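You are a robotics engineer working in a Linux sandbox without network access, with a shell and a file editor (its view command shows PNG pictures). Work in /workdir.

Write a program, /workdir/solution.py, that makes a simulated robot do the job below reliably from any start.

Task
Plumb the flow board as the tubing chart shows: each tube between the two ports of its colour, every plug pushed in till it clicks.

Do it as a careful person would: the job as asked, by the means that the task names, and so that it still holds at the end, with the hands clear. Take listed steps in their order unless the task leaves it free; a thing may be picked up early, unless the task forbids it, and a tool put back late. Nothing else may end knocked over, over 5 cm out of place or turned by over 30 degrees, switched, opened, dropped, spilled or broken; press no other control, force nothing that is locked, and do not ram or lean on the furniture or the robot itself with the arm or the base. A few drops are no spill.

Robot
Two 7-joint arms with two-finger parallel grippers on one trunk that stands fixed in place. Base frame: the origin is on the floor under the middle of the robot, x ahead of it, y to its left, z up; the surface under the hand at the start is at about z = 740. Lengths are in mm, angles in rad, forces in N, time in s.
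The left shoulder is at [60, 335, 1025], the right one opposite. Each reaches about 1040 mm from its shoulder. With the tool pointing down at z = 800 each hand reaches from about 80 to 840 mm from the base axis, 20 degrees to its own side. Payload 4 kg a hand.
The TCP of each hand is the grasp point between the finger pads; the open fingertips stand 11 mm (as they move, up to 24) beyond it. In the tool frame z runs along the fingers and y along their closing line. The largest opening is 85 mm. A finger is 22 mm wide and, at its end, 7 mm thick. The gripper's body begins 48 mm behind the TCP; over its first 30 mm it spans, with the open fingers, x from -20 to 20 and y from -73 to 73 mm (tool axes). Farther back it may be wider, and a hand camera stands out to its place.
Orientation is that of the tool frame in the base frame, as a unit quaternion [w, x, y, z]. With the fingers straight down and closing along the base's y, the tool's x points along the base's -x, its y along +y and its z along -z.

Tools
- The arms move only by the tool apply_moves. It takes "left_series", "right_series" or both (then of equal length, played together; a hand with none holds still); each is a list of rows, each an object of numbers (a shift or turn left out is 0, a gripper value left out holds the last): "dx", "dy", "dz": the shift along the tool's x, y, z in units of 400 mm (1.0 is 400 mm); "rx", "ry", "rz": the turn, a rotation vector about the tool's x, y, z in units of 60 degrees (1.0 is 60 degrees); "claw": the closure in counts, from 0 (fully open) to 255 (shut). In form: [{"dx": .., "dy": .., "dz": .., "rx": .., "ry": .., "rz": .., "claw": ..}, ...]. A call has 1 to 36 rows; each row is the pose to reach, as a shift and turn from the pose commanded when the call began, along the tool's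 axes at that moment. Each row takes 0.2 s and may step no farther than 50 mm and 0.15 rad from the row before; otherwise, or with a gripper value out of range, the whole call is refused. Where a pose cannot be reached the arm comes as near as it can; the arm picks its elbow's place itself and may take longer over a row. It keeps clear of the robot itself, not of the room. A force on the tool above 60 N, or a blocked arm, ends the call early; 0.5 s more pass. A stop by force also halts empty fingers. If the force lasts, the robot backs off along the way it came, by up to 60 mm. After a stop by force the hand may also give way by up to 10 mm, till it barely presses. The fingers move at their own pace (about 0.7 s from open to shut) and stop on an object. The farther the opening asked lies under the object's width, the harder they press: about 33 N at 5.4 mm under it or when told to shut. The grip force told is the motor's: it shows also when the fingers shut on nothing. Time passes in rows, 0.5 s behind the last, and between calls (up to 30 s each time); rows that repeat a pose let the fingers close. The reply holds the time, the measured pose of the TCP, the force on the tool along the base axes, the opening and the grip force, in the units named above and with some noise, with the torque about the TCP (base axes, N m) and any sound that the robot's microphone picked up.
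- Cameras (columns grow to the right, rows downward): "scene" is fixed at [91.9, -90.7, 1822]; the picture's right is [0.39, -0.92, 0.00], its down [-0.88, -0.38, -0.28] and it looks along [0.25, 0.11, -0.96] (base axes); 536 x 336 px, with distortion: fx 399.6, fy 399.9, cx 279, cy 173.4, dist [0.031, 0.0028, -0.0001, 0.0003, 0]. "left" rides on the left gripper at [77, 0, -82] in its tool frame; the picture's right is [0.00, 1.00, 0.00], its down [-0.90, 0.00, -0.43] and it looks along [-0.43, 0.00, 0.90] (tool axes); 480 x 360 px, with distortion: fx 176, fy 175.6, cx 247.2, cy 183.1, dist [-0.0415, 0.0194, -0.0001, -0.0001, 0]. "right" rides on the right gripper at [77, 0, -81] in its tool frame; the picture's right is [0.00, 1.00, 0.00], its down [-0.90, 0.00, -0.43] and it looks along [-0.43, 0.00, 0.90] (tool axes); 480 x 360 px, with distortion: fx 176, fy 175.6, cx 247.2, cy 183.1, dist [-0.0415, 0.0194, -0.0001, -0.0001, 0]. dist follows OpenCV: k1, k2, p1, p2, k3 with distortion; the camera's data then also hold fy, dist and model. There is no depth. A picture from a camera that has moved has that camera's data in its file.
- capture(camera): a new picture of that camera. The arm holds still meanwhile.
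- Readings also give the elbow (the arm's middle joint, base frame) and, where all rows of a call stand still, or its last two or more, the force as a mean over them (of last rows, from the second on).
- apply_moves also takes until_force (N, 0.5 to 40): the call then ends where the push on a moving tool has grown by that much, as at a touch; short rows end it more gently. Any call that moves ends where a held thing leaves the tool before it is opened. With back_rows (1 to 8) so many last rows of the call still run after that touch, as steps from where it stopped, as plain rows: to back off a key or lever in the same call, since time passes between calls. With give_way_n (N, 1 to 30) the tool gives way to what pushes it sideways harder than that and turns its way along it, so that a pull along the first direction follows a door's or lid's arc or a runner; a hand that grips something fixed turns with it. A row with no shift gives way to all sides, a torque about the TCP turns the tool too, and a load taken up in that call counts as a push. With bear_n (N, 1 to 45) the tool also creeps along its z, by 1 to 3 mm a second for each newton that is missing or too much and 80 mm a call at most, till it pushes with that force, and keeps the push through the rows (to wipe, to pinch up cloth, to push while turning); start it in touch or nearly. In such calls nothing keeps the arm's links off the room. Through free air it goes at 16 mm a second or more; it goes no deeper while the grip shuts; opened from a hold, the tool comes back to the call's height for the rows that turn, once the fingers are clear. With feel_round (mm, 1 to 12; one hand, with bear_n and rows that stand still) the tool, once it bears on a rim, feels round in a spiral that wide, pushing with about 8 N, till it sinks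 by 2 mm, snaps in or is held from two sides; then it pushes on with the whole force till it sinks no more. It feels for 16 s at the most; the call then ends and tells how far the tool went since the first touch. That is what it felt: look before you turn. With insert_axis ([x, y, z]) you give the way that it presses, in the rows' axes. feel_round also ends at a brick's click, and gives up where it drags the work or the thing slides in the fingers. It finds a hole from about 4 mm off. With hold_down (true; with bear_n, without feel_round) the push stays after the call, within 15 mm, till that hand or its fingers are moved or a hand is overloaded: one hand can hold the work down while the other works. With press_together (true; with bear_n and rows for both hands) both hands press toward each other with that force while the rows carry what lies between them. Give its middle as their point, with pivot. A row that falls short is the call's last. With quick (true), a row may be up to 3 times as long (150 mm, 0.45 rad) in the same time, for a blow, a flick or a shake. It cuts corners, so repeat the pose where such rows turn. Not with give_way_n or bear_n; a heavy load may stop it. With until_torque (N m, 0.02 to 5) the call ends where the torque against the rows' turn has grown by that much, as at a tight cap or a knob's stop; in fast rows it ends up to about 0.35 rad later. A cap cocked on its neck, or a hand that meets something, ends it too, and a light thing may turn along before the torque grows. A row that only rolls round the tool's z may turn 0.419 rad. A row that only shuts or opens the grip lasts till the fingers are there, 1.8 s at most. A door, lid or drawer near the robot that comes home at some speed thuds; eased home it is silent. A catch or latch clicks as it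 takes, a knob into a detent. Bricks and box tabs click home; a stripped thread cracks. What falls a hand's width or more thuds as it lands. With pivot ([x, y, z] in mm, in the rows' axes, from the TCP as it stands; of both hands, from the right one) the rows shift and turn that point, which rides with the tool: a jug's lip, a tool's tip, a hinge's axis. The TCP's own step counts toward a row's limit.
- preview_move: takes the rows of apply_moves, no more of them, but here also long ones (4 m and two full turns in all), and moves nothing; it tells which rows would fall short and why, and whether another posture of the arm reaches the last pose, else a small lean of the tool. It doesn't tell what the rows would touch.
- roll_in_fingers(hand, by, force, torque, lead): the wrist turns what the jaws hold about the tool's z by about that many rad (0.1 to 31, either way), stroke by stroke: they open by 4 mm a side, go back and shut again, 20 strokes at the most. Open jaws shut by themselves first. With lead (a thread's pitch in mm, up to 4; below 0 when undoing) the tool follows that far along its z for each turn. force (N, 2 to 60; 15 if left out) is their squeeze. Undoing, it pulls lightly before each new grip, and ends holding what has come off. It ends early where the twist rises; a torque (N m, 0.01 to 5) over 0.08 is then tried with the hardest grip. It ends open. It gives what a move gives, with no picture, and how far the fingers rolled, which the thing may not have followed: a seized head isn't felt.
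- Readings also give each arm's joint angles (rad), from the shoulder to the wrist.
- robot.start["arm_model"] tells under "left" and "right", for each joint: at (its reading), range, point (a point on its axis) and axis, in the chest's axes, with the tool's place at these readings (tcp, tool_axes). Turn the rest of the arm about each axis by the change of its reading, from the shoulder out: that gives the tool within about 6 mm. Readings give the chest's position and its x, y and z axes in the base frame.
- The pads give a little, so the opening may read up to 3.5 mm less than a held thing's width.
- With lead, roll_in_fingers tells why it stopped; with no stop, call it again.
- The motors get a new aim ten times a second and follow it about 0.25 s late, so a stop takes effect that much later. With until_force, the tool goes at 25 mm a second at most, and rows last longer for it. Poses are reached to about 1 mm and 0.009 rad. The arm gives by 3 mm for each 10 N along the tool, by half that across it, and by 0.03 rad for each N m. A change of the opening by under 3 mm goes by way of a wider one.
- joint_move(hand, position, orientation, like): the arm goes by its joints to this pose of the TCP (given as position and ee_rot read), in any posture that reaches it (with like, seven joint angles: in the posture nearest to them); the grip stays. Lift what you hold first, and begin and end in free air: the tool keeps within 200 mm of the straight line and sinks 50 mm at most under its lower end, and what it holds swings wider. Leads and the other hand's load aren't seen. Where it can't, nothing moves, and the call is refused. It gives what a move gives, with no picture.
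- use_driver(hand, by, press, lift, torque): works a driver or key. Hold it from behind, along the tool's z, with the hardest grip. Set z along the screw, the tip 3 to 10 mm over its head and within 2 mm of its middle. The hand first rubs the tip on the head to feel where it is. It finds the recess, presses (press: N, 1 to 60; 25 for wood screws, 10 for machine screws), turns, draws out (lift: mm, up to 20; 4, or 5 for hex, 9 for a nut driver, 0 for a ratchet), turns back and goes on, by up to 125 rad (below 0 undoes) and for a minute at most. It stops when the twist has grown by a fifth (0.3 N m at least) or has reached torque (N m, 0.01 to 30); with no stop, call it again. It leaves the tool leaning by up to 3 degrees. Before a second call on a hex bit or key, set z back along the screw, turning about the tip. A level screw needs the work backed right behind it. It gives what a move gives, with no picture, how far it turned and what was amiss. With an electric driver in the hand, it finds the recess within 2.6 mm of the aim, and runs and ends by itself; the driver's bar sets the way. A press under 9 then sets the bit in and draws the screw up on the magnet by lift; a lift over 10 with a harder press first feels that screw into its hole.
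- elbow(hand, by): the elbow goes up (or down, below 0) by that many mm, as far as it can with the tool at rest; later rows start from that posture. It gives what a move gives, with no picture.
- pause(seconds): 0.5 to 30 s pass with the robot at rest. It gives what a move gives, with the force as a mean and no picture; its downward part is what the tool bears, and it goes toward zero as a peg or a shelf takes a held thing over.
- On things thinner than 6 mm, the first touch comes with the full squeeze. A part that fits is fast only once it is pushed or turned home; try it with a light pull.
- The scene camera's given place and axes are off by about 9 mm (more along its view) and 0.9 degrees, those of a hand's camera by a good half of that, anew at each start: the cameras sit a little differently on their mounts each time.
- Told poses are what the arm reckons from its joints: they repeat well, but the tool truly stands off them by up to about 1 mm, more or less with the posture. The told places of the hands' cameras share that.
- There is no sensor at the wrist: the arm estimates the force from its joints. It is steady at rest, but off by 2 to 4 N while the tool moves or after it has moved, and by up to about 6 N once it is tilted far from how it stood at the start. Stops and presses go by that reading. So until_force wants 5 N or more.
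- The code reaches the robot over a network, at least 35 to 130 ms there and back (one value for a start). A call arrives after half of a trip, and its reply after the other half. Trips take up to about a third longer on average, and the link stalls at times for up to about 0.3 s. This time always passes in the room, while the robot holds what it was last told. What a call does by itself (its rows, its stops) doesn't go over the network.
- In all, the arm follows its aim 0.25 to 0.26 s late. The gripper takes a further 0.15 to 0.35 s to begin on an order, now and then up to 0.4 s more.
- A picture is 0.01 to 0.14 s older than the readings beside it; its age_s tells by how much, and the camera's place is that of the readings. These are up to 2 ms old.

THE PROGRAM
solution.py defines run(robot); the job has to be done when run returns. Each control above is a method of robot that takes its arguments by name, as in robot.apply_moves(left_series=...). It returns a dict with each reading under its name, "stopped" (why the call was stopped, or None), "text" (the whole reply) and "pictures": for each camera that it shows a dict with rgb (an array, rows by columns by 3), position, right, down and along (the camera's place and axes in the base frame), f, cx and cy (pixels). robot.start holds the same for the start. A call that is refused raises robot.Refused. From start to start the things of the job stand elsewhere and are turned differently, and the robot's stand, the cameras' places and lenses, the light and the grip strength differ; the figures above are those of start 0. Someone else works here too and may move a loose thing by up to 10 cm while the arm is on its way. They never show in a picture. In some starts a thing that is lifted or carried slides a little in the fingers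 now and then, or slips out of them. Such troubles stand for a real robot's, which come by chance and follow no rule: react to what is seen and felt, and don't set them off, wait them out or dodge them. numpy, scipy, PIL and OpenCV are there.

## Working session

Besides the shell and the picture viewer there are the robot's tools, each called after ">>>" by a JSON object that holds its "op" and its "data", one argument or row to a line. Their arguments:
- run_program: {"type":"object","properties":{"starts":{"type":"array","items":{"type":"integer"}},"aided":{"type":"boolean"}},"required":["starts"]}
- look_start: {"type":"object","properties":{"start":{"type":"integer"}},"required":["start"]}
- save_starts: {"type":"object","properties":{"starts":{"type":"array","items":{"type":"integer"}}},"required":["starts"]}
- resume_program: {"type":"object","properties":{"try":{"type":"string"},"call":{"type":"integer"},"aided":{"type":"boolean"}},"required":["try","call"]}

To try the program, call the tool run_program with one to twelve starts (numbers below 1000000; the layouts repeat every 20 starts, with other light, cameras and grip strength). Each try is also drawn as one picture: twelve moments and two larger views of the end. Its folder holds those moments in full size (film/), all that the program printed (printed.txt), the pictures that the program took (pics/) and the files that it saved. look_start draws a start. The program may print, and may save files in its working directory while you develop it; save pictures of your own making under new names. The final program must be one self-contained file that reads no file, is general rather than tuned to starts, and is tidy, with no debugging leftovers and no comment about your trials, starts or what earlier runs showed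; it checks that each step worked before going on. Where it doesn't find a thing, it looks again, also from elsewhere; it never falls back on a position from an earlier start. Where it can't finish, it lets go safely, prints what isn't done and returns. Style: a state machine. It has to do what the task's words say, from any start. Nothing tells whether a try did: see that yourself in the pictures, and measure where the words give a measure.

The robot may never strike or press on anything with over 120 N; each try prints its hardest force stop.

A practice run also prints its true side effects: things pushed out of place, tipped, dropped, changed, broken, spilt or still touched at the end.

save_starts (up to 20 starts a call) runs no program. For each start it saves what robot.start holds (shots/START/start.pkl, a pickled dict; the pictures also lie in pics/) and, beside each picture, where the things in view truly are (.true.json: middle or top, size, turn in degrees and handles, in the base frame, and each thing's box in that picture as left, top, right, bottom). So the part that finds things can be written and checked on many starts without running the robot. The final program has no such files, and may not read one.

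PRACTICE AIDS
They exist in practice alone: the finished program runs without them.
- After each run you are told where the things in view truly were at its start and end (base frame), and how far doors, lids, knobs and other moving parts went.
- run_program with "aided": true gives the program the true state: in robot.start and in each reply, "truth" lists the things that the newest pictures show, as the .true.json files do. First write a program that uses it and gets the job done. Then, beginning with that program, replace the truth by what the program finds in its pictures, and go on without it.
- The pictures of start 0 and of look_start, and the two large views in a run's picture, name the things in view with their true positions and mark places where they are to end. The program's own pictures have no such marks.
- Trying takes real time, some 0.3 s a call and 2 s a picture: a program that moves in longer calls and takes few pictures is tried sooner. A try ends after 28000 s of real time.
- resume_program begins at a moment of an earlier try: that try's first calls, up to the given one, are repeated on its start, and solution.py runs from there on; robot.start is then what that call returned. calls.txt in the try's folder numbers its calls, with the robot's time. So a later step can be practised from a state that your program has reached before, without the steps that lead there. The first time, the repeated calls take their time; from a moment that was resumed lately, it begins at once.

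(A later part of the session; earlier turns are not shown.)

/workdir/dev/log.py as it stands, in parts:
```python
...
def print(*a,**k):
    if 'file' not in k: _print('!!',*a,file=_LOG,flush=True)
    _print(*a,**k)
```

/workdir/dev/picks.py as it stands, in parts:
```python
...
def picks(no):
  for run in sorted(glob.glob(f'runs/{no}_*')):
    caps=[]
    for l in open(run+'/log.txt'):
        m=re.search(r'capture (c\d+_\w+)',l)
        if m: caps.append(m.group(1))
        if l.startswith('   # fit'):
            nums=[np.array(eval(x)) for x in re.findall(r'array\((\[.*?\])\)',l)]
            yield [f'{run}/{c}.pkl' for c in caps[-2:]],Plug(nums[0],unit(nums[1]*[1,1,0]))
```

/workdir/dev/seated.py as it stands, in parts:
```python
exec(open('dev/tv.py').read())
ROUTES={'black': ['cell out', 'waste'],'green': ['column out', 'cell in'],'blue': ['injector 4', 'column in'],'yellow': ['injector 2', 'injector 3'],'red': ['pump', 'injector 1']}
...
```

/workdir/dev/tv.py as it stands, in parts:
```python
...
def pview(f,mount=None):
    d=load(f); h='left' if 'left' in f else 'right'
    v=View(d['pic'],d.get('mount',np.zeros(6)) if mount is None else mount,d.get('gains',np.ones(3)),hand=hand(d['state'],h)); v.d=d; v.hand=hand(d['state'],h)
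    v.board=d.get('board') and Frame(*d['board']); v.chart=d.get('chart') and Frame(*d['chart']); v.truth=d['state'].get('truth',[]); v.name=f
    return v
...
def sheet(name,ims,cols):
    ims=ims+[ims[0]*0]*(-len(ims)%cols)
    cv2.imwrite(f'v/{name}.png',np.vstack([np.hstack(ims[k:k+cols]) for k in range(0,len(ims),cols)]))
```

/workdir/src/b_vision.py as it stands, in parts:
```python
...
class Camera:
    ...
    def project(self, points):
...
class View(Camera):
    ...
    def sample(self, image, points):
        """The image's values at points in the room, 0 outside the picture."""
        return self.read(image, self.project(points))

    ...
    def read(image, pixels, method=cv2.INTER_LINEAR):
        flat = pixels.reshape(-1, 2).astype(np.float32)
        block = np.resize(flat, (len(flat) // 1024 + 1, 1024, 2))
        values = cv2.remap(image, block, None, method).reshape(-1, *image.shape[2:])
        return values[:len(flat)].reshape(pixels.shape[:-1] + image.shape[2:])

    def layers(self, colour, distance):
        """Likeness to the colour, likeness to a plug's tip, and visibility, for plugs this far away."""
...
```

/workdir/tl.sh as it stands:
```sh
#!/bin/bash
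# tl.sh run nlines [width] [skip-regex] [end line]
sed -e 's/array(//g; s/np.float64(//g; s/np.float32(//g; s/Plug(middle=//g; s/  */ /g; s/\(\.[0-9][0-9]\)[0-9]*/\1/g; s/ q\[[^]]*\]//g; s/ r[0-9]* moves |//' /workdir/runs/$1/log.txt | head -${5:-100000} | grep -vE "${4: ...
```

>>> {"op": "run_program", "data": {
  "starts": [0,1,4,8,11,14,16,2,3,6,7,9],
  "aided": true
}}

```text
start 0: the program ran to its end; ended at 525 s after 328 calls; force stops 0; side effects: none; picture: runs/021_start0/film.png
truly, at the start (base frame, mm): red tube middle [447.0, -254.0, 743.0]; red tube plug middle [359.0, -200.0, 747.0], turned 69.0 degrees; red tube plug middle [364.0, -244.0, 747.0], turned 137.0 degrees; yellow tube middle [515.0, -214.0, 743.0]; yellow tube plug middle [484.0, -60.0, 747.0], turned 8.0 degrees; yellow tube plug middle [546.0, -369.0, 747.0], turned -172.0 degrees; blue tube middle [442.0, -314.0, 743.0]; blue tube plug middle [345.0, -321.0, 747.0], turned 111.0 degrees; blue tube plug middle [369.0, -378.0, 747.0], turned 109.0 degrees; green tube middle [369.0, 415.0, 743.0]; green tube plug middle [282.0, 458.0, 747.0], turned 82.0 degrees; green tube plug middle [274.0, 392.0, 747.0], turned 82.0 degrees; black tube middle [392.0, 268.0, 743.0]; black tube plug middle [318.0, 332.0, 747.0], turned 67.0 degrees; black tube plug middle [294.0, 271.0, 747.0], turned 67.0 degrees; flow board middle [330.0, 41.0, 762.0], turned -90.0 degrees
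truly, at the end (base frame, mm): red tube middle [288.0, 185.0, 820.0]; red tube plug middle [298.0, 118.0, 795.0], turned -71.0 degrees; red tube plug middle [361.0, 181.0, 795.0], turned 58.0 degrees; yellow tube middle [301.0, 123.0, 820.0]; yellow tube plug middle [344.0, 118.0, 795.0], turned 88.0 degrees; yellow tube plug middle [344.0, 72.0, 795.0], turned -70.0 degrees; blue tube middle [370.0, 88.0, 808.0]; blue tube plug middle [297.0, 72.0, 795.0], turned 95.0 degrees; blue tube plug middle [390.0, 21.0, 796.0], turned -69.0 degrees; green tube middle [344.0, -110.0, 868.0]; green tube plug middle [315.0, -44.0, 795.0], turned 71.0 degrees; green tube plug middle [390.0, -104.0, 795.0], turned -95.0 degrees; black tube middle [278.0, -68.0, 876.0]; black tube plug middle [262.0, 1.0, 795.0], turned 72.0 degrees; black tube plug middle [315.0, -89.0, 795.0], turned -97.0 degrees; flow board middle [330.0, 41.0, 762.0], turned -90.0 degrees
pick_up (red): the plug slipped from the right hand
All tubes are plumbed as the chart shows.

start 1: the program ran to its end; ended at 517 s after 323 calls; force stops 0; side effects: none; picture: runs/021_start1/film.png
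truly, at the start (base frame, mm): red tube middle [532.0, -277.0, 744.0]; red tube plug middle [441.0, -242.0, 747.0], turned -94.0 degrees; red tube plug middle [439.0, -306.0, 747.0], turned -75.0 degrees; yellow tube middle [577.0, -278.0, 744.0]; yellow tube plug middle [537.0, -125.0, 747.0], turned 15.0 degrees; yellow tube plug middle [610.0, -432.0, 747.0], turned -167.0 degrees; blue tube middle [392.0, -321.0, 742.0]; blue tube plug middle [291.0, -295.0, 747.0], turned 118.0 degrees; blue tube plug middle [328.0, -350.0, 747.0], turned 122.0 degrees; green tube middle [417.0, 403.0, 743.0]; green tube plug middle [324.0, 433.0, 747.0], turned 90.0 degrees; green tube plug middle [326.0, 367.0, 747.0], turned 90.0 degrees; black tube middle [505.0, 244.0, 743.0]; black tube plug middle [414.0, 280.0, 747.0], turned 86.0 degrees; black tube plug middle [413.0, 214.0, 747.0], turned 86.0 degrees; tubing chart middle [731.0, 7.0, 873.0], turned -71.0 degrees
truly, at the end (base frame, mm): red tube middle [379.0, 131.0, 878.0]; red tube plug middle [357.0, 73.0, 795.0], turned 108.0 degrees; red tube plug middle [419.0, 137.0, 795.0], turned -74.0 degrees; yellow tube middle [371.0, 90.0, 823.0]; yellow tube plug middle [405.0, 28.0, 795.0], turned -70.0 degrees; yellow tube plug middle [404.0, 74.0, 795.0], turned 73.0 degrees; blue tube middle [419.0, 26.0, 808.0]; blue tube plug middle [358.0, 26.0, 795.0], turned 15.0 degrees; blue tube plug middle [452.0, -23.0, 796.0], turned -70.0 degrees; green tube middle [408.0, -151.0, 872.0]; green tube plug middle [378.0, -89.0, 795.0], turned 72.0 degrees; green tube plug middle [454.0, -148.0, 795.0], turned -95.0 degrees; black tube middle [314.0, -111.0, 806.0]; black tube plug middle [379.0, -134.0, 795.0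], turned -64.0 degrees; black tube plug middle [325.0, -45.0, 795.0], turned 155.0 degrees; flow board middle [392.0, -3.0, 762.0], turned -89.0 degrees
All tubes are plumbed as the chart shows.

start 4: the program ran to its end; ended at 662 s after 412 calls; force stops 0; side effects: none; picture: runs/021_start4/film.png
truly, at the start (base frame, mm): red tube middle [494.0, -227.0, 744.0]; red tube plug middle [396.0, -233.0, 747.0], turned 110.0 degrees; red tube plug middle [423.0, -293.0, 747.0], turned -172.0 degrees; yellow tube middle [542.0, -231.0, 743.0]; yellow tube plug middle [554.0, -74.0, 747.0], turned -4.0 degrees; yellow tube plug middle [525.0, -388.0, 747.0], turned 168.0 degrees; blue tube middle [393.0, -307.0, 743.0]; blue tube plug middle [296.0, -318.0, 747.0], turned 114.0 degrees; blue tube plug middle [325.0, -378.0, 747.0], turned 114.0 degrees; green tube middle [447.0, 356.0, 743.0]; green tube plug middle [365.0, 408.0, 747.0], turned 76.0 degrees; green tube plug middle [350.0, 344.0, 747.0], turned 76.0 degrees; black tube middle [477.0, 209.0, 743.0]; black tube plug middle [399.0, 269.0, 747.0], turned 70.0 degrees; black tube plug middle [379.0, 206.0, 747.0], turned 75.0 degrees; tubing chart middle [684.0, -6.0, 873.0], turned -88.0 degrees
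truly, at the end (base frame, mm): red tube middle [409.0, 82.0, 858.0]; red tube plug middle [403.0, 134.0, 795.0], turned 83.0 degrees; red tube plug middle [347.0, 65.0, 795.0], turned -70.0 degrees; yellow tube middle [351.0, 70.0, 818.0]; yellow tube plug middle [393.0, 70.0, 795.0], turned 73.0 degrees; yellow tube plug middle [398.0, 24.0, 797.0], turned -61.0 degrees; blue tube middle [422.0, 28.0, 800.0]; blue tube plug middle [351.0, 19.0, 795.0], turned 81.0 degrees; blue tube plug middle [449.0, -22.0, 795.0], turned -69.0 degrees; green tube middle [410.0, -163.0, 862.0]; green tube plug middle [381.0, -94.0, 795.0], turned 71.0 degrees; green tube plug middle [462.0, -146.0, 795.0], turned -97.0 degrees; black tube middle [397.0, -67.0, 827.0]; black tube plug middle [324.0, -55.0, 795.0], turned 101.0 degrees; black tube plug middle [386.0, -139.0, 795.0], turned -136.0 degrees; flow board middle [388.0, -8.0, 762.0], turned -84.0 degrees
catch (black): the hanging plug isn't to be seen
catch (yellow): the hanging plug isn't to be seen
All tubes are plumbed as the chart shows.

start 8: the program ran to its end; ended at 628 s after 391 calls; force stops 0; side effects: none; picture: runs/021_start8/film.png
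truly, at the start (base frame, mm): red tube middle [422.0, -266.0, 743.0]; red tube plug middle [336.0, -219.0, 747.0], turned 79.0 degrees; red tube plug middle [327.0, -284.0, 747.0], turned 78.0 degrees; yellow tube middle [490.0, -226.0, 744.0]; yellow tube plug middle [459.0, -71.0, 747.0], turned 9.0 degrees; yellow tube plug middle [522.0, -381.0, 747.0], turned -86.0 degrees; blue tube middle [502.0, -326.0, 743.0]; blue tube plug middle [413.0, -340.0, 747.0], turned 119.0 degrees; blue tube plug middle [423.0, -388.0, 747.0], turned 109.0 degrees; green tube middle [384.0, 368.0, 743.0]; green tube plug middle [314.0, 437.0, 747.0], turned 63.0 degrees; green tube plug middle [287.0, 377.0, 747.0], turned 63.0 degrees; black tube middle [343.0, 268.0, 743.0]; black tube plug middle [248.0, 291.0, 747.0], turned 94.0 degrees; black tube plug middle [255.0, 226.0, 747.0], turned 94.0 degrees; tubing chart middle [651.0, -28.0, 873.0], turned -80.0 degrees
truly, at the end (base frame, mm): red tube middle [334.0, 132.0, 880.0]; red tube plug middle [364.0, 146.0, 795.0], turned 94.0 degrees; red tube plug middle [300.0, 85.0, 795.0], turned -71.0 degrees; yellow tube middle [394.0, 51.0, 822.0]; yellow tube plug middle [346.0, 37.0, 795.0], turned 177.0 degrees; yellow tube plug middle [347.0, 84.0, 795.0], turned 48.0 degrees; blue tube middle [367.0, 42.0, 803.0]; blue tube plug middle [300.0, 38.0, 795.0], turned 83.0 degrees; blue tube plug middle [392.0, -14.0, 795.0], turned -21.0 degrees; green tube middle [347.0, -144.0, 870.0]; green tube plug middle [316.0, -78.0, 795.0], turned 72.0 degrees; green tube plug middle [390.0, -139.0, 795.0], turned -98.0 degrees; black tube middle [287.0, -97.0, 878.0]; black tube plug middle [263.0, -32.0, 795.0], turned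 71.0 degrees; black tube plug middle [315.0, -123.0, 795.0], turned -89.0 degrees; flow board middle [332.0, 7.0, 762.0], turned -91.0 degrees
catch (yellow): the right hand didn't arrive: out of reach
catch (yellow): the right hand didn't arrive: out of reach
catch (yellow): the hanging plug isn't to be seen
All tubes are plumbed as the chart shows.

start 11: the program ran to its end; ended at 524 s after 319 calls; force stops 0; side effects: none; picture: runs/021_start11/film.png
truly, at the start (base frame, mm): red tube middle [403.0, -228.0, 743.0]; red tube plug middle [307.0, -206.0, 747.0], turned 95.0 degrees; red tube plug middle [315.0, -272.0, 747.0], turned 95.0 degrees; yellow tube middle [512.0, -303.0, 743.0]; yellow tube plug middle [511.0, -145.0, 747.0], turned -3.0 degrees; yellow tube plug middle [506.0, -460.0, 747.0], turned -8.0 degrees; blue tube middle [432.0, -382.0, 743.0]; blue tube plug middle [336.0, -359.0, 747.0], turned 95.0 degrees; blue tube plug middle [345.0, -425.0, 747.0], turned 93.0 degrees; green tube middle [456.0, 338.0, 743.0]; green tube plug middle [373.0, 389.0, 747.0], turned 76.0 degrees; green tube plug middle [360.0, 324.0, 747.0], turned 76.0 degrees; black tube middle [379.0, 225.0, 743.0]; black tube plug middle [291.0, 266.0, 747.0], turned 83.0 degrees; black tube plug middle [285.0, 201.0, 747.0], turned 83.0 degrees; flow board middle [365.0, -4.0, 762.0], turned -88.0 degrees
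truly, at the end (base frame, mm): red tube middle [362.0, 122.0, 880.0]; red tube plug middle [391.0, 137.0, 795.0], turned 91.0 degrees; red tube plug middle [330.0, 72.0, 796.0], turned -70.0 degrees; yellow tube middle [345.0, 89.0, 821.0]; yellow tube plug middle [376.0, 73.0, 795.0], turned 53.0 degrees; yellow tube plug middle [378.0, 27.0, 796.0], turned -48.0 degrees; blue tube middle [347.0, -40.0, 825.0]; blue tube plug middle [426.0, -23.0, 795.0], turned -70.0 degrees; blue tube plug middle [331.0, 26.0, 795.0], turned 50.0 degrees; green tube middle [384.0, -168.0, 843.0]; green tube plug middle [353.0, -89.0, 796.0], turned 70.0 degrees; green tube plug middle [429.0, -148.0, 795.0], turned -93.0 degrees; black tube middle [322.0, -111.0, 878.0]; black tube plug middle [298.0, -46.0, 796.0], turned 71.0 degrees; black tube plug middle [354.0, -135.0, 795.0], turned -89.0 degrees; flow board middle [365.0, -4.0, 762.0], turned -88.0 degrees
All tubes are plumbed as the chart shows.

start 14: the program ran to its end; ended at 678 s after 431 calls; force stops 0; side effects: flow yellow tube b is still touched; picture: runs/021_start14/film.png
truly, at the start (base frame, mm): red tube middle [329.0, -314.0, 742.0]; red tube plug middle [243.0, -271.0, 747.0], turned 83.0 degrees; red tube plug middle [235.0, -336.0, 747.0], turned 83.0 degrees; yellow tube middle [498.0, -268.0, 743.0]; yellow tube plug middle [491.0, -110.0, 747.0], turned -3.0 degrees; yellow tube plug middle [504.0, -426.0, 747.0], turned -89.0 degrees; blue tube middle [491.0, -329.0, 744.0]; blue tube plug middle [397.0, -304.0, 747.0], turned -92.0 degrees; blue tube plug middle [402.0, -370.0, 747.0], turned -72.0 degrees; green tube middle [425.0, 362.0, 743.0]; green tube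 plug middle [328.0, 365.0, 747.0], turned 106.0 degrees; green tube plug middle [348.0, 302.0, 747.0], turned 106.0 degrees; black tube middle [400.0, 224.0, 743.0]; black tube plug middle [306.0, 249.0, 747.0], turned 93.0 degrees; black tube plug middle [311.0, 183.0, 747.0], turned 93.0 degrees; tubing chart middle [646.0, -66.0, 873.0], turned -92.0 degrees
truly, at the end (base frame, mm): red tube middle [335.0, -317.0, 742.0]; red tube plug middle [253.0, -271.0, 747.0], turned 87.0 degrees; red tube plug middle [238.0, -337.0, 747.0], turned -102.0 degrees; yellow tube middle [363.0, -57.0, 1159.0]; yellow tube plug middle [368.0, -47.0, 1025.0], turned 136.0 degrees; yellow tube plug middle [384.0, -101.0, 1258.0], turned -11.0 degrees; blue tube middle [393.0, -18.0, 811.0]; blue tube plug middle [328.0, -31.0, 795.0], turned 78.0 degrees; blue tube plug middle [420.0, -84.0, 795.0], turned -70.0 degrees; green tube middle [343.0, -220.0, 827.0]; green tube plug middle [417.0, -209.0, 795.0], turned -54.0 degrees; green tube plug middle [343.0, -147.0, 795.0], turned 71.0 degrees; black tube middle [283.0, -187.0, 838.0]; black tube plug middle [291.0, -101.0, 795.0], turned 70.0 degrees; black tube plug middle [342.0, -192.0, 795.0], turned -95.0 degrees; flow board middle [360.0, -62.0, 762.0], turned -91.0 degrees
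catch (yellow): the hanging plug isn't to be seen
catch (yellow): the hanging plug isn't to be seen
catch (yellow): the hanging plug isn't to be seen
catch (yellow): the hanging plug isn't to be seen
catch (yellow): the hanging plug isn't to be seen
catch (yellow): the hanging plug isn't to be seen
catch (yellow): the hanging plug isn't to be seen

start 16: the program ran to its end; ended at 667 s after 394 calls; force stops 0; side effects: flow yellow tube a is still touched; flow yellow tube b is still touched; picture: runs/021_start16/film.png
truly, at the start (base frame, mm): red tube middle [517.0, -343.0, 743.0]; red tube plug middle [420.0, -350.0, 747.0], turned 111.0 degrees; red tube plug middle [446.0, -410.0, 747.0], turned 111.0 degrees; yellow tube middle [620.0, -378.0, 743.0]; yellow tube plug middle [593.0, -223.0, 747.0], turned 7.0 degrees; yellow tube plug middle [648.0, -534.0, 747.0], turned -173.0 degrees; blue tube middle [481.0, -487.0, 743.0]; blue tube plug middle [383.0, -482.0, 747.0], turned 105.0 degrees; blue tube plug middle [402.0, -546.0, 747.0], turned 105.0 degrees; green tube middle [508.0, 294.0, 743.0]; green tube plug middle [411.0, 284.0, 747.0], turned 113.0 degrees; green tube plug middle [439.0, 224.0, 747.0], turned 113.0 degrees; black tube middle [444.0, 95.0, 743.0]; black tube plug middle [387.0, 174.0, 747.0], turned 52.0 degrees; black tube plug middle [350.0, 120.0, 747.0], turned 57.0 degrees; flow board middle [455.0, -110.0, 763.0], turned -93.0 degrees
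truly, at the end (base frame, mm): red tube middle [517.0, -343.0, 743.0]; red tube plug middle [420.0, -350.0, 747.0], turned -66.0 degrees; red tube plug middle [446.0, -410.0, 747.0], turned 114.0 degrees; yellow tube middle [416.0, -54.0, 1154.0]; yellow tube plug middle [431.0, -94.0, 1238.0], turned -15.0 degrees; yellow tube plug middle [412.0, -59.0, 1011.0], turned 83.0 degrees; blue tube middle [491.0, -65.0, 816.0]; blue tube plug middle [423.0, -78.0, 795.0], turned 87.0 degrees; blue tube plug middle [514.0, -133.0, 795.0], turned -72.0 degrees; green tube middle [455.0, -263.0, 832.0]; green tube plug middle [436.0, -195.0, 796.0], turned 70.0 degrees; green tube plug middle [509.0, -258.0, 795.0], turned -87.0 degrees; black tube middle [450.0, -175.0, 817.0]; black tube plug middle [385.0, -147.0, 795.0], turned 70.0 degrees; black tube plug middle [434.0, -240.0, 795.0], turned -114.0 degrees; flow board middle [455.0, -110.0, 762.0], turned -93.0 degrees
plug_in (black): the plug didn't click in the port 'waste'
plug_in (black): the plug didn't click in the port 'waste'
catch (yellow): the hanging plug isn't to be seen
catch (yellow): the hanging plug isn't to be seen
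pick_up (yellow): the right hand didn't arrive: out of reach
recover (yellow): the right hand didn't arrive: out of reach
catch (yellow): the plug sits askew in the left hand

start 2: the program ran to its end; ended at 715 s after 439 calls; force stops 0; side effects: none; picture: runs/021_start2/film.png
truly, at the start (base frame, mm): red tube middle [559.0, -309.0, 744.0]; red tube plug middle [463.0, -290.0, 747.0], turned 98.0 degrees; red tube plug middle [473.0, -355.0, 747.0], turned 103.0 degrees; yellow tube middle [576.0, -371.0, 743.0]; yellow tube plug middle [573.0, -213.0, 747.0], turned 89.0 degrees; yellow tube plug middle [579.0, -529.0, 747.0], turned 178.0 degrees; blue tube middle [479.0, -414.0, 743.0]; blue tube plug middle [392.0, -371.0, 747.0], turned 81.0 degrees; blue tube plug middle [384.0, -436.0, 747.0], turned 81.0 degrees; green tube middle [555.0, 361.0, 743.0]; green tube plug middle [458.0, 367.0, 747.0], turned 104.0 degrees; green tube plug middle [476.0, 304.0, 747.0], turned 104.0 degrees; black tube middle [524.0, 244.0, 743.0]; black tube plug middle [427.0, 255.0, 747.0], turned 101.0 degrees; black tube plug middle [442.0, 191.0, 747.0], turned 101.0 degrees; tubing chart middle [726.0, -170.0, 873.0], turned -93.0 degrees
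truly, at the end (base frame, mm): red tube middle [418.0, 72.0, 802.0]; red tube plug middle [478.0, 71.0, 795.0], turned -112.0 degrees; red tube plug middle [411.0, 12.0, 796.0], turned 5.0 degrees; yellow tube middle [431.0, 31.0, 817.0]; yellow tube plug middle [457.0, 10.0, 795.0], turned 75.0 degrees; yellow tube plug middle [454.0, -36.0, 795.0], turned -70.0 degrees; blue tube middle [481.0, -22.0, 808.0]; blue tube plug middle [408.0, -34.0, 795.0], turned 89.0 degrees; blue tube plug middle [498.0, -90.0, 795.0], turned -71.0 degrees; green tube middle [448.0, -211.0, 874.0]; green tube plug middle [418.0, -151.0, 795.0], turned 72.0 degrees; green tube plug middle [490.0, -215.0, 795.0], turned -91.0 degrees; black tube middle [416.0, -132.0, 798.0]; black tube plug middle [369.0, -102.0, 795.0], turned -43.0 degrees; black tube plug middle [416.0, -195.0, 795.0], turned -88.0 degrees; tubing chart middle [726.0, -170.0, 873.0], turned -93.0 degrees
plug_in (black): the plug slipped from the right hand
plug_in (black): the plug didn't click in the port 'waste'
plug_in (black): the plug didn't click in the port 'waste'
All tubes are plumbed as the chart shows.

start 3: the program ran to its end; ended at 378 s after 235 calls; force stops 0; side effects: flow yellow tube a is still touched; picture: runs/021_start3/film.png
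truly, at the start (base frame, mm): red tube middle [410.0, -332.0, 743.0]; red tube plug middle [312.0, -330.0, 747.0], turned 107.0 degrees; red tube plug middle [333.0, -392.0, 747.0], turned 106.0 degrees; yellow tube middle [472.0, -330.0, 743.0]; yellow tube plug middle [486.0, -173.0, 747.0], turned -8.0 degrees; yellow tube plug middle [456.0, -488.0, 747.0], turned -4.0 degrees; blue tube middle [452.0, -465.0, 746.0]; blue tube plug middle [400.0, -421.0, 747.0], turned 89.0 degrees; blue tube plug middle [401.0, -487.0, 747.0], turned 88.0 degrees; green tube middle [447.0, 288.0, 743.0]; green tube plug middle [364.0, 340.0, 747.0], turned 76.0 degrees; green tube plug middle [350.0, 275.0, 747.0], turned 76.0 degrees; black tube middle [443.0, 189.0, 743.0]; black tube plug middle [346.0, 198.0, 747.0], turned 102.0 degrees; black tube plug middle [362.0, 134.0, 747.0], turned 103.0 degrees; flow board middle [335.0, -108.0, 762.0], turned -95.0 degrees
truly, at the end (base frame, mm): red tube middle [410.0, -331.0, 743.0]; red tube plug middle [312.0, -330.0, 747.0], turned 107.0 degrees; red tube plug middle [333.0, -392.0, 747.0], turned 106.0 degrees; yellow tube middle [375.0, -223.0, 1070.0]; yellow tube plug middle [416.0, -236.0, 1163.0], turned -46.0 degrees; yellow tube plug middle [373.0, -222.0, 914.0], turned -172.0 degrees; blue tube middle [380.0, -81.0, 826.0]; blue tube plug middle [304.0, -74.0, 795.0], turned 35.0 degrees; blue tube plug middle [393.0, -133.0, 795.0], turned -70.0 degrees; green tube middle [338.0, -257.0, 873.0]; green tube plug middle [313.0, -192.0, 796.0], turned 71.0 degrees; green tube plug middle [383.0, -257.0, 795.0], turned -92.0 degrees; black tube middle [279.0, -210.0, 878.0]; black tube plug middle [263.0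, -142.0, 795.0], turned 70.0 degrees; black tube plug middle [309.0, -236.0, 795.0], turned -91.0 degrees; flow board middle [335.0, -108.0, 762.0], turned -95.0 degrees
catch (yellow): the right hand didn't arrive: out of reach
catch (yellow): the right hand didn't arrive: out of reach
put_down (yellow): the right hand didn't arrive: out of reach
catch (yellow): the right hand didn't arrive: out of reach
catch (yellow): the right hand didn't arrive: out of reach
put_down (yellow): the right hand didn't arrive: out of reach
catch (yellow): the right hand didn't arrive: out of reach

start 6: the program ran to its end; ended at 767 s after 465 calls; force stops 0; side effects: flow yellow tube b is still touched; picture: runs/021_start6/film.png
truly, at the start (base frame, mm): red tube middle [406.0, -252.0, 743.0]; red tube plug middle [313.0, -221.0, 747.0], turned 89.0 degrees; red tube plug middle [314.0, -287.0, 747.0], turned 88.0 degrees; yellow tube middle [580.0, -179.0, 743.0]; yellow tube plug middle [548.0, -24.0, 747.0], turned 8.0 degrees; yellow tube plug middle [611.0, -333.0, 747.0], turned -172.0 degrees; blue tube middle [466.0, -331.0, 743.0]; blue tube plug middle [407.0, -253.0, 747.0], turned 144.0 degrees; blue tube plug middle [371.0, -309.0, 747.0], turned 54.0 degrees; green tube middle [385.0, 357.0, 743.0]; green tube plug middle [289.0, 375.0, 747.0], turned 97.0 degrees; green tube plug middle [299.0, 310.0, 747.0], turned 97.0 degrees; black tube middle [502.0, 276.0, 743.0]; black tube plug middle [404.0, 273.0, 747.0], turned 110.0 degrees; black tube plug middle [428.0, 212.0, 747.0], turned 110.0 degrees; tubing chart middle [710.0, 78.0, 873.0], turned -101.0 degrees
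truly, at the end (base frame, mm): red tube middle [406.0, -252.0, 743.0]; red tube plug middle [313.0, -221.0, 747.0], turned 89.0 degrees; red tube plug middle [314.0, -287.0, 747.0], turned 89.0 degrees; yellow tube middle [421.0, 71.0, 1157.0]; yellow tube plug middle [420.0, 66.0, 1021.0], turned -4.0 degrees; yellow tube plug middle [391.0, 93.0, 1238.0], turned -180.0 degrees; blue tube middle [351.0, -28.0, 856.0]; blue tube plug middle [430.0, -31.0, 795.0], turned -69.0 degrees; blue tube plug middle [340.0, 26.0, 795.0], turned 50.0 degrees; green tube middle [380.0, -153.0, 874.0]; green tube plug middle [422.0, -156.0, 795.0], turned -93.0 degrees; black tube middle [323.0, -108.0, 878.0]; black tube plug middle [301.0, -43.0, 795.0], turned 71.0 degrees; flow board middle [371.0, -7.0, 762.0], turned -93.0 degrees; tubing chart middle [710.0, 78.0, 873.0], turned -101.0 degrees
catch (yellow): the hanging plug isn't to be seen
catch (yellow): the hanging plug isn't to be seen
catch (yellow): the hanging plug isn't to be seen
catch (yellow): the hanging plug isn't to be seen
catch (yellow): the hanging plug isn't to be seen
catch (yellow): the hanging plug isn't to be seen
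catch (yellow): the hanging plug isn't to be seen

start 7: the program ran to its end; ended at 490 s after 308 calls; force stops 0; side effects: none; picture: runs/021_start7/film.png
truly, at the start (base frame, mm): red tube middle [559.0, -226.0, 744.0]; red tube plug middle [463.0, -247.0, 747.0], turned 121.0 degrees; red tube plug middle [498.0, -303.0, 747.0], turned 125.0 degrees; yellow tube middle [591.0, -293.0, 743.0]; yellow tube plug middle [575.0, -136.0, 747.0], turned 93.0 degrees; yellow tube plug middle [607.0, -450.0, 747.0], turned -177.0 degrees; blue tube middle [489.0, -343.0, 742.0]; blue tube plug middle [391.0, -315.0, 747.0], turned 98.0 degrees; blue tube plug middle [404.0, -380.0, 747.0], turned 99.0 degrees; green tube middle [534.0, 354.0, 743.0]; green tube plug middle [446.0, 397.0, 747.0], turned 81.0 degrees; green tube plug middle [439.0, 332.0, 747.0], turned 82.0 degrees; black tube middle [438.0, 223.0, 743.0]; black tube plug middle [362.0, 285.0, 747.0], turned 69.0 degrees; black tube plug middle [341.0, 222.0, 747.0], turned 69.0 degrees; flow board middle [429.0, 0.0, 762.0], turned -95.0 degrees
truly, at the end (base frame, mm): red tube middle [400.0, 145.0, 819.0]; red tube plug middle [403.0, 79.0, 796.0], turned -71.0 degrees; red tube plug middle [472.0, 136.0, 795.0], turned 54.0 degrees; yellow tube middle [423.0, 96.0, 816.0]; yellow tube plug middle [445.0, 30.0, 796.0], turned -59.0 degrees; yellow tube plug middle [449.0, 75.0, 795.0], turned 68.0 degrees; blue tube middle [466.0, 36.0, 807.0]; blue tube plug middle [399.0, 33.0, 795.0], turned 73.0 degrees; blue tube plug middle [487.0, -26.0, 795.0], turned -71.0 degrees; green tube middle [408.0, -153.0, 858.0]; green tube plug middle [476.0, -150.0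, 795.0], turned -54.0 degrees; green tube plug middle [406.0, -83.0, 795.0], turned 72.0 degrees; black tube middle [355.0, -113.0, 866.0]; black tube plug middle [358.0, -34.0, 795.0], turned 72.0 degrees; black tube plug middle [402.0, -129.0, 795.0], turned -93.0 degrees; flow board middle [429.0, 0.0, 762.0], turned -95.0 degrees
All tubes are plumbed as the chart shows.

start 9: the program ran to its end; ended at 558 s after 374 calls; force stops 0; side effects: none; picture: runs/021_start9/film.png
truly, at the start (base frame, mm): red tube middle [476.0, -229.0, 743.0]; red tube plug middle [380.0, -243.0, 747.0], turned 117.0 degrees; red tube plug middle [411.0, -304.0, 747.0], turned -152.0 degrees; yellow tube middle [569.0, -289.0, 743.0]; yellow tube plug middle [525.0, -139.0, 747.0], turned 27.0 degrees; yellow tube plug middle [576.0, -445.0, 747.0], turned -5.0 degrees; blue tube middle [418.0, -319.0, 743.0]; blue tube plug middle [323.0, -344.0, 747.0], turned 122.0 degrees; blue tube plug middle [360.0, -399.0, 747.0], turned 122.0 degrees; green tube middle [493.0, 259.0, 744.0]; green tube plug middle [411.0, 311.0, 747.0], turned 76.0 degrees; green tube plug middle [396.0, 246.0, 747.0], turned 84.0 degrees; black tube middle [417.0, 246.0, 743.0]; black tube plug middle [333.0, 295.0, 747.0], turned 78.0 degrees; black tube plug middle [321.0, 230.0, 747.0], turned 78.0 degrees; tubing chart middle [711.0, -59.0, 873.0], turned -80.0 degrees
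truly, at the end (base frame, mm): red tube middle [378.0, 130.0, 880.0]; red tube plug middle [410.0, 142.0, 795.0], turned 93.0 degrees; red tube plug middle [343.0, 83.0, 796.0], turned -71.0 degrees; yellow tube middle [356.0, 57.0, 818.0]; yellow tube plug middle [386.0, 34.0, 795.0], turned -113.0 degrees; yellow tube plug middle [388.0, 80.0, 797.0], turned 134.0 degrees; blue tube middle [410.0, 48.0, 812.0]; blue tube plug middle [340.0, 37.0, 795.0], turned 89.0 degrees; blue tube plug middle [430.0, -19.0, 795.0], turned -68.0 degrees; green tube middle [416.0, -86.0, 808.0]; green tube plug middle [351.0, -80.0, 795.0], turned 20.0 degrees; green tube plug middle [422.0, -145.0, 795.0], turned -86.0 degrees; black tube middle [319.0, -98.0, 878.0]; black tube plug middle [300.0, -32.0, 795.0], turned 70.0 degrees; black tube plug middle [348.0, -125.0, 795.0], turned -89.0 degrees; flow board middle [371.0, 4.0, 762.0], turned -94.0 degrees
All tubes are plumbed as the chart shows.
```

```bash
cd /workdir; for s in 14 6 4 8 16; do echo "-- $s"; ./tl.sh 021_start$s 2000 135 | grep -E "# hanging|!!" | grep -B3 "isn't to be" | head -9 | sed 's/ # hanging//'; done
```

```text
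-- 14
 [394.22, -43.2 , 993.67]), axis=[ 0.26, -0.57, -0.78]), score=0.16)) [385. -50. 975.]
 [388.49, -46.3 , 992.32]), axis=[-0.25, -0.83, -0.5 ]), score=0.12)) [394.22 -43.2 993.67]
 [392.08, -48.25, 994.26]), axis=[ 0.21, -0.61, -0.77]), score=0.16)) [394.22 -43.2 993.67]
!! catch (yellow): the hanging plug isn't to be seen
 [393.29, -41.84, 995.47]), axis=[ 0.33, 0.3 , -0.9 ]), score=0.08)) [385. -50. 975.]
 [389.29, -48.02, 993.93]), axis=[-0.11, -0.74, -0.66]), score=0.09)) [385. -50. 975.]
 [392.19, -39.99, 997.09]), axis=[-0.23, 0.54, -0.81]), score=0.24)) [385. -50. 975.]
!! catch (yellow): the hanging plug isn't to be seen
 [ 384.11, -44.45, 1014.03]), axis=[-0.52, 0.61, -0.6 ]), score=0.09)) [385. -50. 975.]
-- 6
 [ 389.18, 41.65, 1003.71]), axis=[-0.02, -0.45, -0.89]), score=0.08)) [391.45 50. 975. ]
 [ 384.71, 57.79, 1006.61]), axis=[-0. , -0.97, -0.23]), score=0.06)) [391.45 50. 975. ]
 [ 386.98, 43.21, 1009.77]), axis=[-0.19, -0.62, -0.76]), score=0.21)) [391.45 50. 975. ]
!! catch (yellow): the hanging plug isn't to be seen
 [ 390.05, 45.13, 1002.26]), axis=[ 0.01, -0.24, -0.97]), score=0.05)) [391.45 50. 975. ]
 [ 384.85, 55.19, 1008.86]), axis=[ 0.01, -0.99, -0.16]), score=0.06)) [391.45 50. 975. ]
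 [ 387.78, 43.29, 1004.88]), axis=[-0.1 , -0.49, -0.86]), score=0.12)) [391.45 50. 975. ]
!! catch (yellow): the hanging plug isn't to be seen
 [ 393.22, 46.53, 1008.81]), axis=[-0.62, -0.11, -0.78]), score=0.03)) [391.45 50. 975. ]
-- 4
 [419.07, -51.79, 980.33]), axis=[ 0.13, 0.07, -0.99]), score=0.38)) [408.4 -50. 975. ]
 [ 414.94, -152.89, 955.59]), axis=[ 0.21, 0.23, -0.95]), score=0.15)) [419.07 -51.79 980.33]
 [ 374.02, -131.28, 975.02]), axis=[ 0.29, -0.33, -0.9 ]), score=0.21)) [ 414.94 -152.89 955.59]
!! catch (black): the hanging plug isn't to be seen
--
 None [408.4 -50. 975. ]
 [404.52, -44.81, 983.99]), axis=[-0.05, -0.85, -0.53]), score=0.17)) [408.4 -50. 975. ]
 [406.59, -48.2 , 985.89]), axis=[ 0.24, -0.73, -0.64]), score=0.10)) [404.52 -44.81 983.99]
!! catch (yellow): the hanging plug isn't to be seen
-- 8
 [ 415.73, -69.31, 1003.57]), axis=[-0.25, 0.58, -0.77]), score=0.22)) [385. -50. 975.]
 [ 413.96, -76.74, 1000.33]), axis=[ 0.13, -0.59, -0.8 ]), score=0.09)) [ 415.73 -69.31 1003.57]
 [ 417.47, -80.01, 1002.25]), axis=[-0.1 , -0.24, -0.97]), score=0.24)) [ 415.73 -69.31 1003.57]
!! catch (yellow): the hanging plug isn't to be seen
-- 16
 [424.92, -54.66, 992.71]), axis=[-0.23, 0.65, -0.73]), score=0.19)) [430. -50. 975.]
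 [425.5 , -49.83, 989.43]), axis=[-0.06, -0.88, -0.48]), score=0.18)) [424.92 -54.66 992.71]
 [427.22, -51.79, 991.51]), axis=[ 0.23, -0.68, -0.69]), score=0.16)) [425.5 -49.83 989.43]
!! catch (yellow): the hanging plug isn't to be seen
 [424.89, -44.97, 989.46]), axis=[ 0.1 , -0.67, -0.74]), score=0.18)) [430. -50. 975.]
 [424.33, -50.48, 989.88]), axis=[ 0. , -0.66, -0.75]), score=0.11)) [424.89 -44.97 989.46]
 [427.05, -51.33, 991.44]), axis=[ 0.25, -0.68, -0.69]), score=0.13)) [424.89 -44.97 989.46]
!! catch (yellow): the hanging plug isn't to be seen
```

```bash
cd /workdir && for s in 3 8 16; do echo "-- $s"; grep -vE "capture|stirred|pause|# 17|choices|propped" runs/021_start$s/log.txt | grep -m1 -B8 "out of reach" | sed -e 's/array(//g; s/np.float64(//g; s/Plug(middle=//g; s/  */ /g; s/\(\.[0-9][0-9]\)[0-9]*/\1/g; s/ F\[[^]]*\]//g; s/ t[0-9.]* r[0-9]* moves |//' | cut -c1-150; done
```

```text
-- 3
204 R [482.2, -200.7, 819.0] h88 r-0 l-48 w60.3 g0 q[-0.3, 0.8, -0.1, 1.9, 2.1, -0.9, -0.5] 
 # fit [ 482.7 , -181.86, 745.86]), axis=[ 0.02, 1. , -0.01]), score=0.78)) (1, -48) 0
206 R [481.8, -198.9, 795.1] h89 r0 l-48 w23.2 g0 q[-0.3, 0.9, -0.1, 1.9, 2.1, -0.9, -0.5] 
207 R [483.3, -199.1, 764.1] h89 r0 l-48 w23.2 g0 q[-0.3, 0.9, -0.1, 1.9, 2.1, -0.9, -0.4] {'until_force': 10} 
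208 R [483.2, -199.0, 764.3] h88 r-0 l-48 w13.6 g34 q[-0.3, 0.9, -0.1, 1.9, 2.1, -0.9, -0.4] 
 # held [-1.41, -0. , 24.27]), axis=[ 0.66, -0. , 0.75]), score=0.0) True
209 R [483.3, -230.8, 1087.9] h89 r0 l-0 w13.6 g34 q[0.4, 0.3, 0.2, 1.4, 3.1, -1.5, -1.8] 
== CATCH yellow after call 210
211 R [426.3, -231.0, 1185.3] h-13 r-0 l8 w13.6 g34 q[1.0, 0.5, 1.5, 1.1, 2.6, -2.1, -3.1] ['right hand out of reach, approached as far as the arm can
-- 8
227 R [466.9, -89.6, 819.5] h106 r-0 l-48 w59.5 g0 q[-0.1, 0.9, -0.2, 1.8, 2.3, -0.9, -0.7] 
 # fit [461.87, -73.19, 746.43]), axis=[-0.29, 0.96, -0.02]), score=0.80)) (1, -48) 0
229 R [466.7, -89.6, 795.1] h107 r0 l-48 w22.9 g0 q[-0.1, 0.9, -0.2, 1.8, 2.3, -0.9, -0.6] 
230 R [467.6, -90.7, 765.1] h107 r0 l-48 w22.9 g0 q[-0.1, 1.0, -0.2, 1.7, 2.3, -0.9, -0.6] {'until_force': 10} 
231 R [466.9, -89.7, 765.2] h107 r-0 l-48 w13.5 g42 q[-0.1, 1.0, -0.2, 1.8, 2.3, -0.9, -0.6] 
 # held [-1.73, -0. , 24.76]), axis=[0.66, 0. , 0.76]), score=0.0) True
232 R [476.7, -121.4, 1089.7] h107 r0 l-0 w13.5 g42 q[0.6, 0.4, 0.2, 1.3, 3.1, -1.5, -1.7] 
== CATCH yellow after call 233
234 R [429.8, -110.6, 1175.4] h7 r-0 l7 w13.5 g42 q[1.1, 0.6, 1.4, 1.0, 2.6, -2.1, -3.1] ['right hand out of reach, approached as far as the arm can: 
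-- 16
== CHOOSE_TUBE yellow after call 340
== PICK_UP yellow after call 340
341 L [454.6, 180.4, 1069.6] h0 r-0 l-0 w85.2 g0 q[0.4, 0.3, 0.1, 1.5, -0.0, 1.4, -0.3] | R [455.2, -398.7, 1069.8] h-0 r0 l0 w29.5 g0 q[-0.2, 0.2, 0.
342 L [455.5, 180.7, 1069.9] h-0 r0 l0 w85.2 g0 q[0.4, 0.3, 0.1, 1.5, -0.0, 1.4, -0.3] | R [455.7, -400.3, 1070.1] h0 r0 l0 w85.2 g0 q[-0.2, 0.2, 0.0,
345 R [429.4, -521.8, 917.4] h-70 r0 l-0 w60.4 g0 q[-0.3, 0.4, 0.3, 1.8, -0.1, 0.9, -0.6] 
347 t590.4 r793 preview_move | R [429.4, -521.8, 917.4] h-70 r0 l-0 w60.4 g0 q[-0.3, 0.4, 0.3, 1.8, -0.1, 0.9, -0.6] ['every row is in reach']
348 R [443.8, -520.2, 819.9] h-174 r0 l-48 w60.4 g0 q[0.1, 1.2, 0.8, 1.1, -0.3, 1.8, -2.4] 
 # fit [ 420.72, -522.42, 746.52]), axis=[-0.99, -0.14, -0.01]), score=0.40)) (1, -48) 0
350 R [424.6, -521.9, 805.7] h-273 r-1 l-48 w23.2 g0 q[-0.3, 1.3, 1.2, 1.5, -1.2, 2.0, -3.1] ['right hand out of reach, approached as far as the arm c
```

```bash
cd /workdir && cat > dev/hangs.py <<'E'
exec(open('dev/tv.py').read())
import re
def hangs(no):
  for run in sorted(glob.glob(f'runs/{no}_*')):
    caps=[]
    for l in open(run+'/log.txt'):
        m=re.search(r'capture (c\d+_\w+)',l)
        if m: caps.append(m.group(1))
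        if l.startswith('   # hanging'):
            place=np.array(l[l.rindex('[')+1:l.rindex(']')].split(),float); s=re.search(r'score=\D*(?:64\()?([0-9]\.[0-9]+)',l)
            yield [f'{run}/{c}.pkl' for c in caps[-2:]],place,float(s.group(1)) if s else 0
def low(v): 
    T=[t for t in v.truth if t['name']==v.d['colour']+' tube plug']; t=min(T,key=lambda t:t['centre'][2]); return np.array(t['centre']),t['tilt']
def lcrop(v,col,c,sc=3,r=40):
    c=v.project(c); M=np.array([[sc,0,(r*0.6-c[0])*sc],[0,sc,(r-c[1])*sc]]); size=(int(1.2*r*sc),2*r*sc); L=v.layers(col,170)
    return [cv2.warpAffine(np.clip(x,0,255).astype(np.uint8)[...,::-1].copy(),M,size)[::-1,::-1] for x in(v.rgb,np.dstack([L[...,1],L[...,0],L[...,0]*0])*200+30)]
E
cat > /tmp/t.py <<'E'
exec(open('dev/hangs.py').read())
ims=[];seen=set()
for fs,place,s in hangs('021'):
    if s>0.4: continue
    vs=[pview(f) for f in fs]; col=vs[0].d['colour']; k=(fs[0].split('/')[1],col)
    if k in seen: continue
    seen.add(k); t,tilt=low(vs[1]); print(fs[1],col,round(s,2),t,tilt,[cv2.cvtColor(v.sample(v.rgb,np.array([[t,t+[14,0,0]]])),cv2.COLOR_RGB2HSV).astype(float).round(2).tolist() for v in vs])
    for v in vs: ims+=lcrop(v,col,t)
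sheet('a',ims,8)
E
python /tmp/t.py
```

```text
runs/021_start14/c219_left.pkl yellow 0.17 [394. -46. 995.] 4 [[[[51.17, 0.35, 261.37], [15.21, 0.06, 190.27]]], [[[41.16, 0.68, 102.18], [28.68, 0.35, 138.57]]]]
runs/021_start16/c297_left.pkl yellow 0.2 [428. -53. 992.] 3 [[[[52.97, 0.33, 254.91], [28.03, 0.18, 228.21]]], [[[41.48, 0.73, 102.18], [30.29, 0.43, 132.38]]]]
runs/021_start2/c322_left.pkl yellow 0.17 [430. -49. 991.] 4 [[[[51.02, 0.56, 260.61], [25.9, 0.19, 160.58]]], [[[40.02, 0.76, 101.75], [27.14, 0.43, 139.31]]]]
runs/021_start4/c087_left.pkl black 0.39 [420. -54. 980.] 11 [[[[228.07, 0.06, 161.28], [35.28, 0.14, 101.89]]], [[[307.01, 0.02, 38.48], [24.94, 0.29, 111.72]]]]
runs/021_start4/c287_left.pkl yellow 0 [379. -72. 987.] 10 [[[[38.07, 0.12, 135.92], [35.92, 0.08, 184.93]]], [[[264.4, 0.03, 87.86], [45.74, 0.93, 102.24]]]]
runs/021_start6/c221_left.pkl yellow 0.29 [395. -42. 987.] 2 [[[[52.52, 0.52, 203.72], [33.21, 0.16, 100.07]]], [[[43.73, 0.83, 106.96], [32.8, 0.25, 142.21]]]]
runs/021_start8/c059_right.pkl black 0.35 [376.  45. 971.] 6 [[[[239.87, 0.05, 59.6], [29.04, 0.32, 155.34]]], [[[31.9, 0.08, 43.6], [27.63, 0.33, 146.12]]]]
runs/021_start8/c266_left.pkl yellow 0.23 [ 418.  -75. 1002.] 4 [[[[56.8, 0.38, 251.69], [29.58, 0.41, 159.83]]], [[[44.16, 0.78, 139.91], [30.28, 0.38, 161.35]]]]
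runs/021_start9/c232_left.pkl yellow 0.16 [392. -45. 991.] 3 [[[[58.65, 0.34, 243.54], [37.63, 0.24, 113.3]]], [[[41.8, 0.67, 146.82], [32.7, 0.4, 186.19]]]]
```

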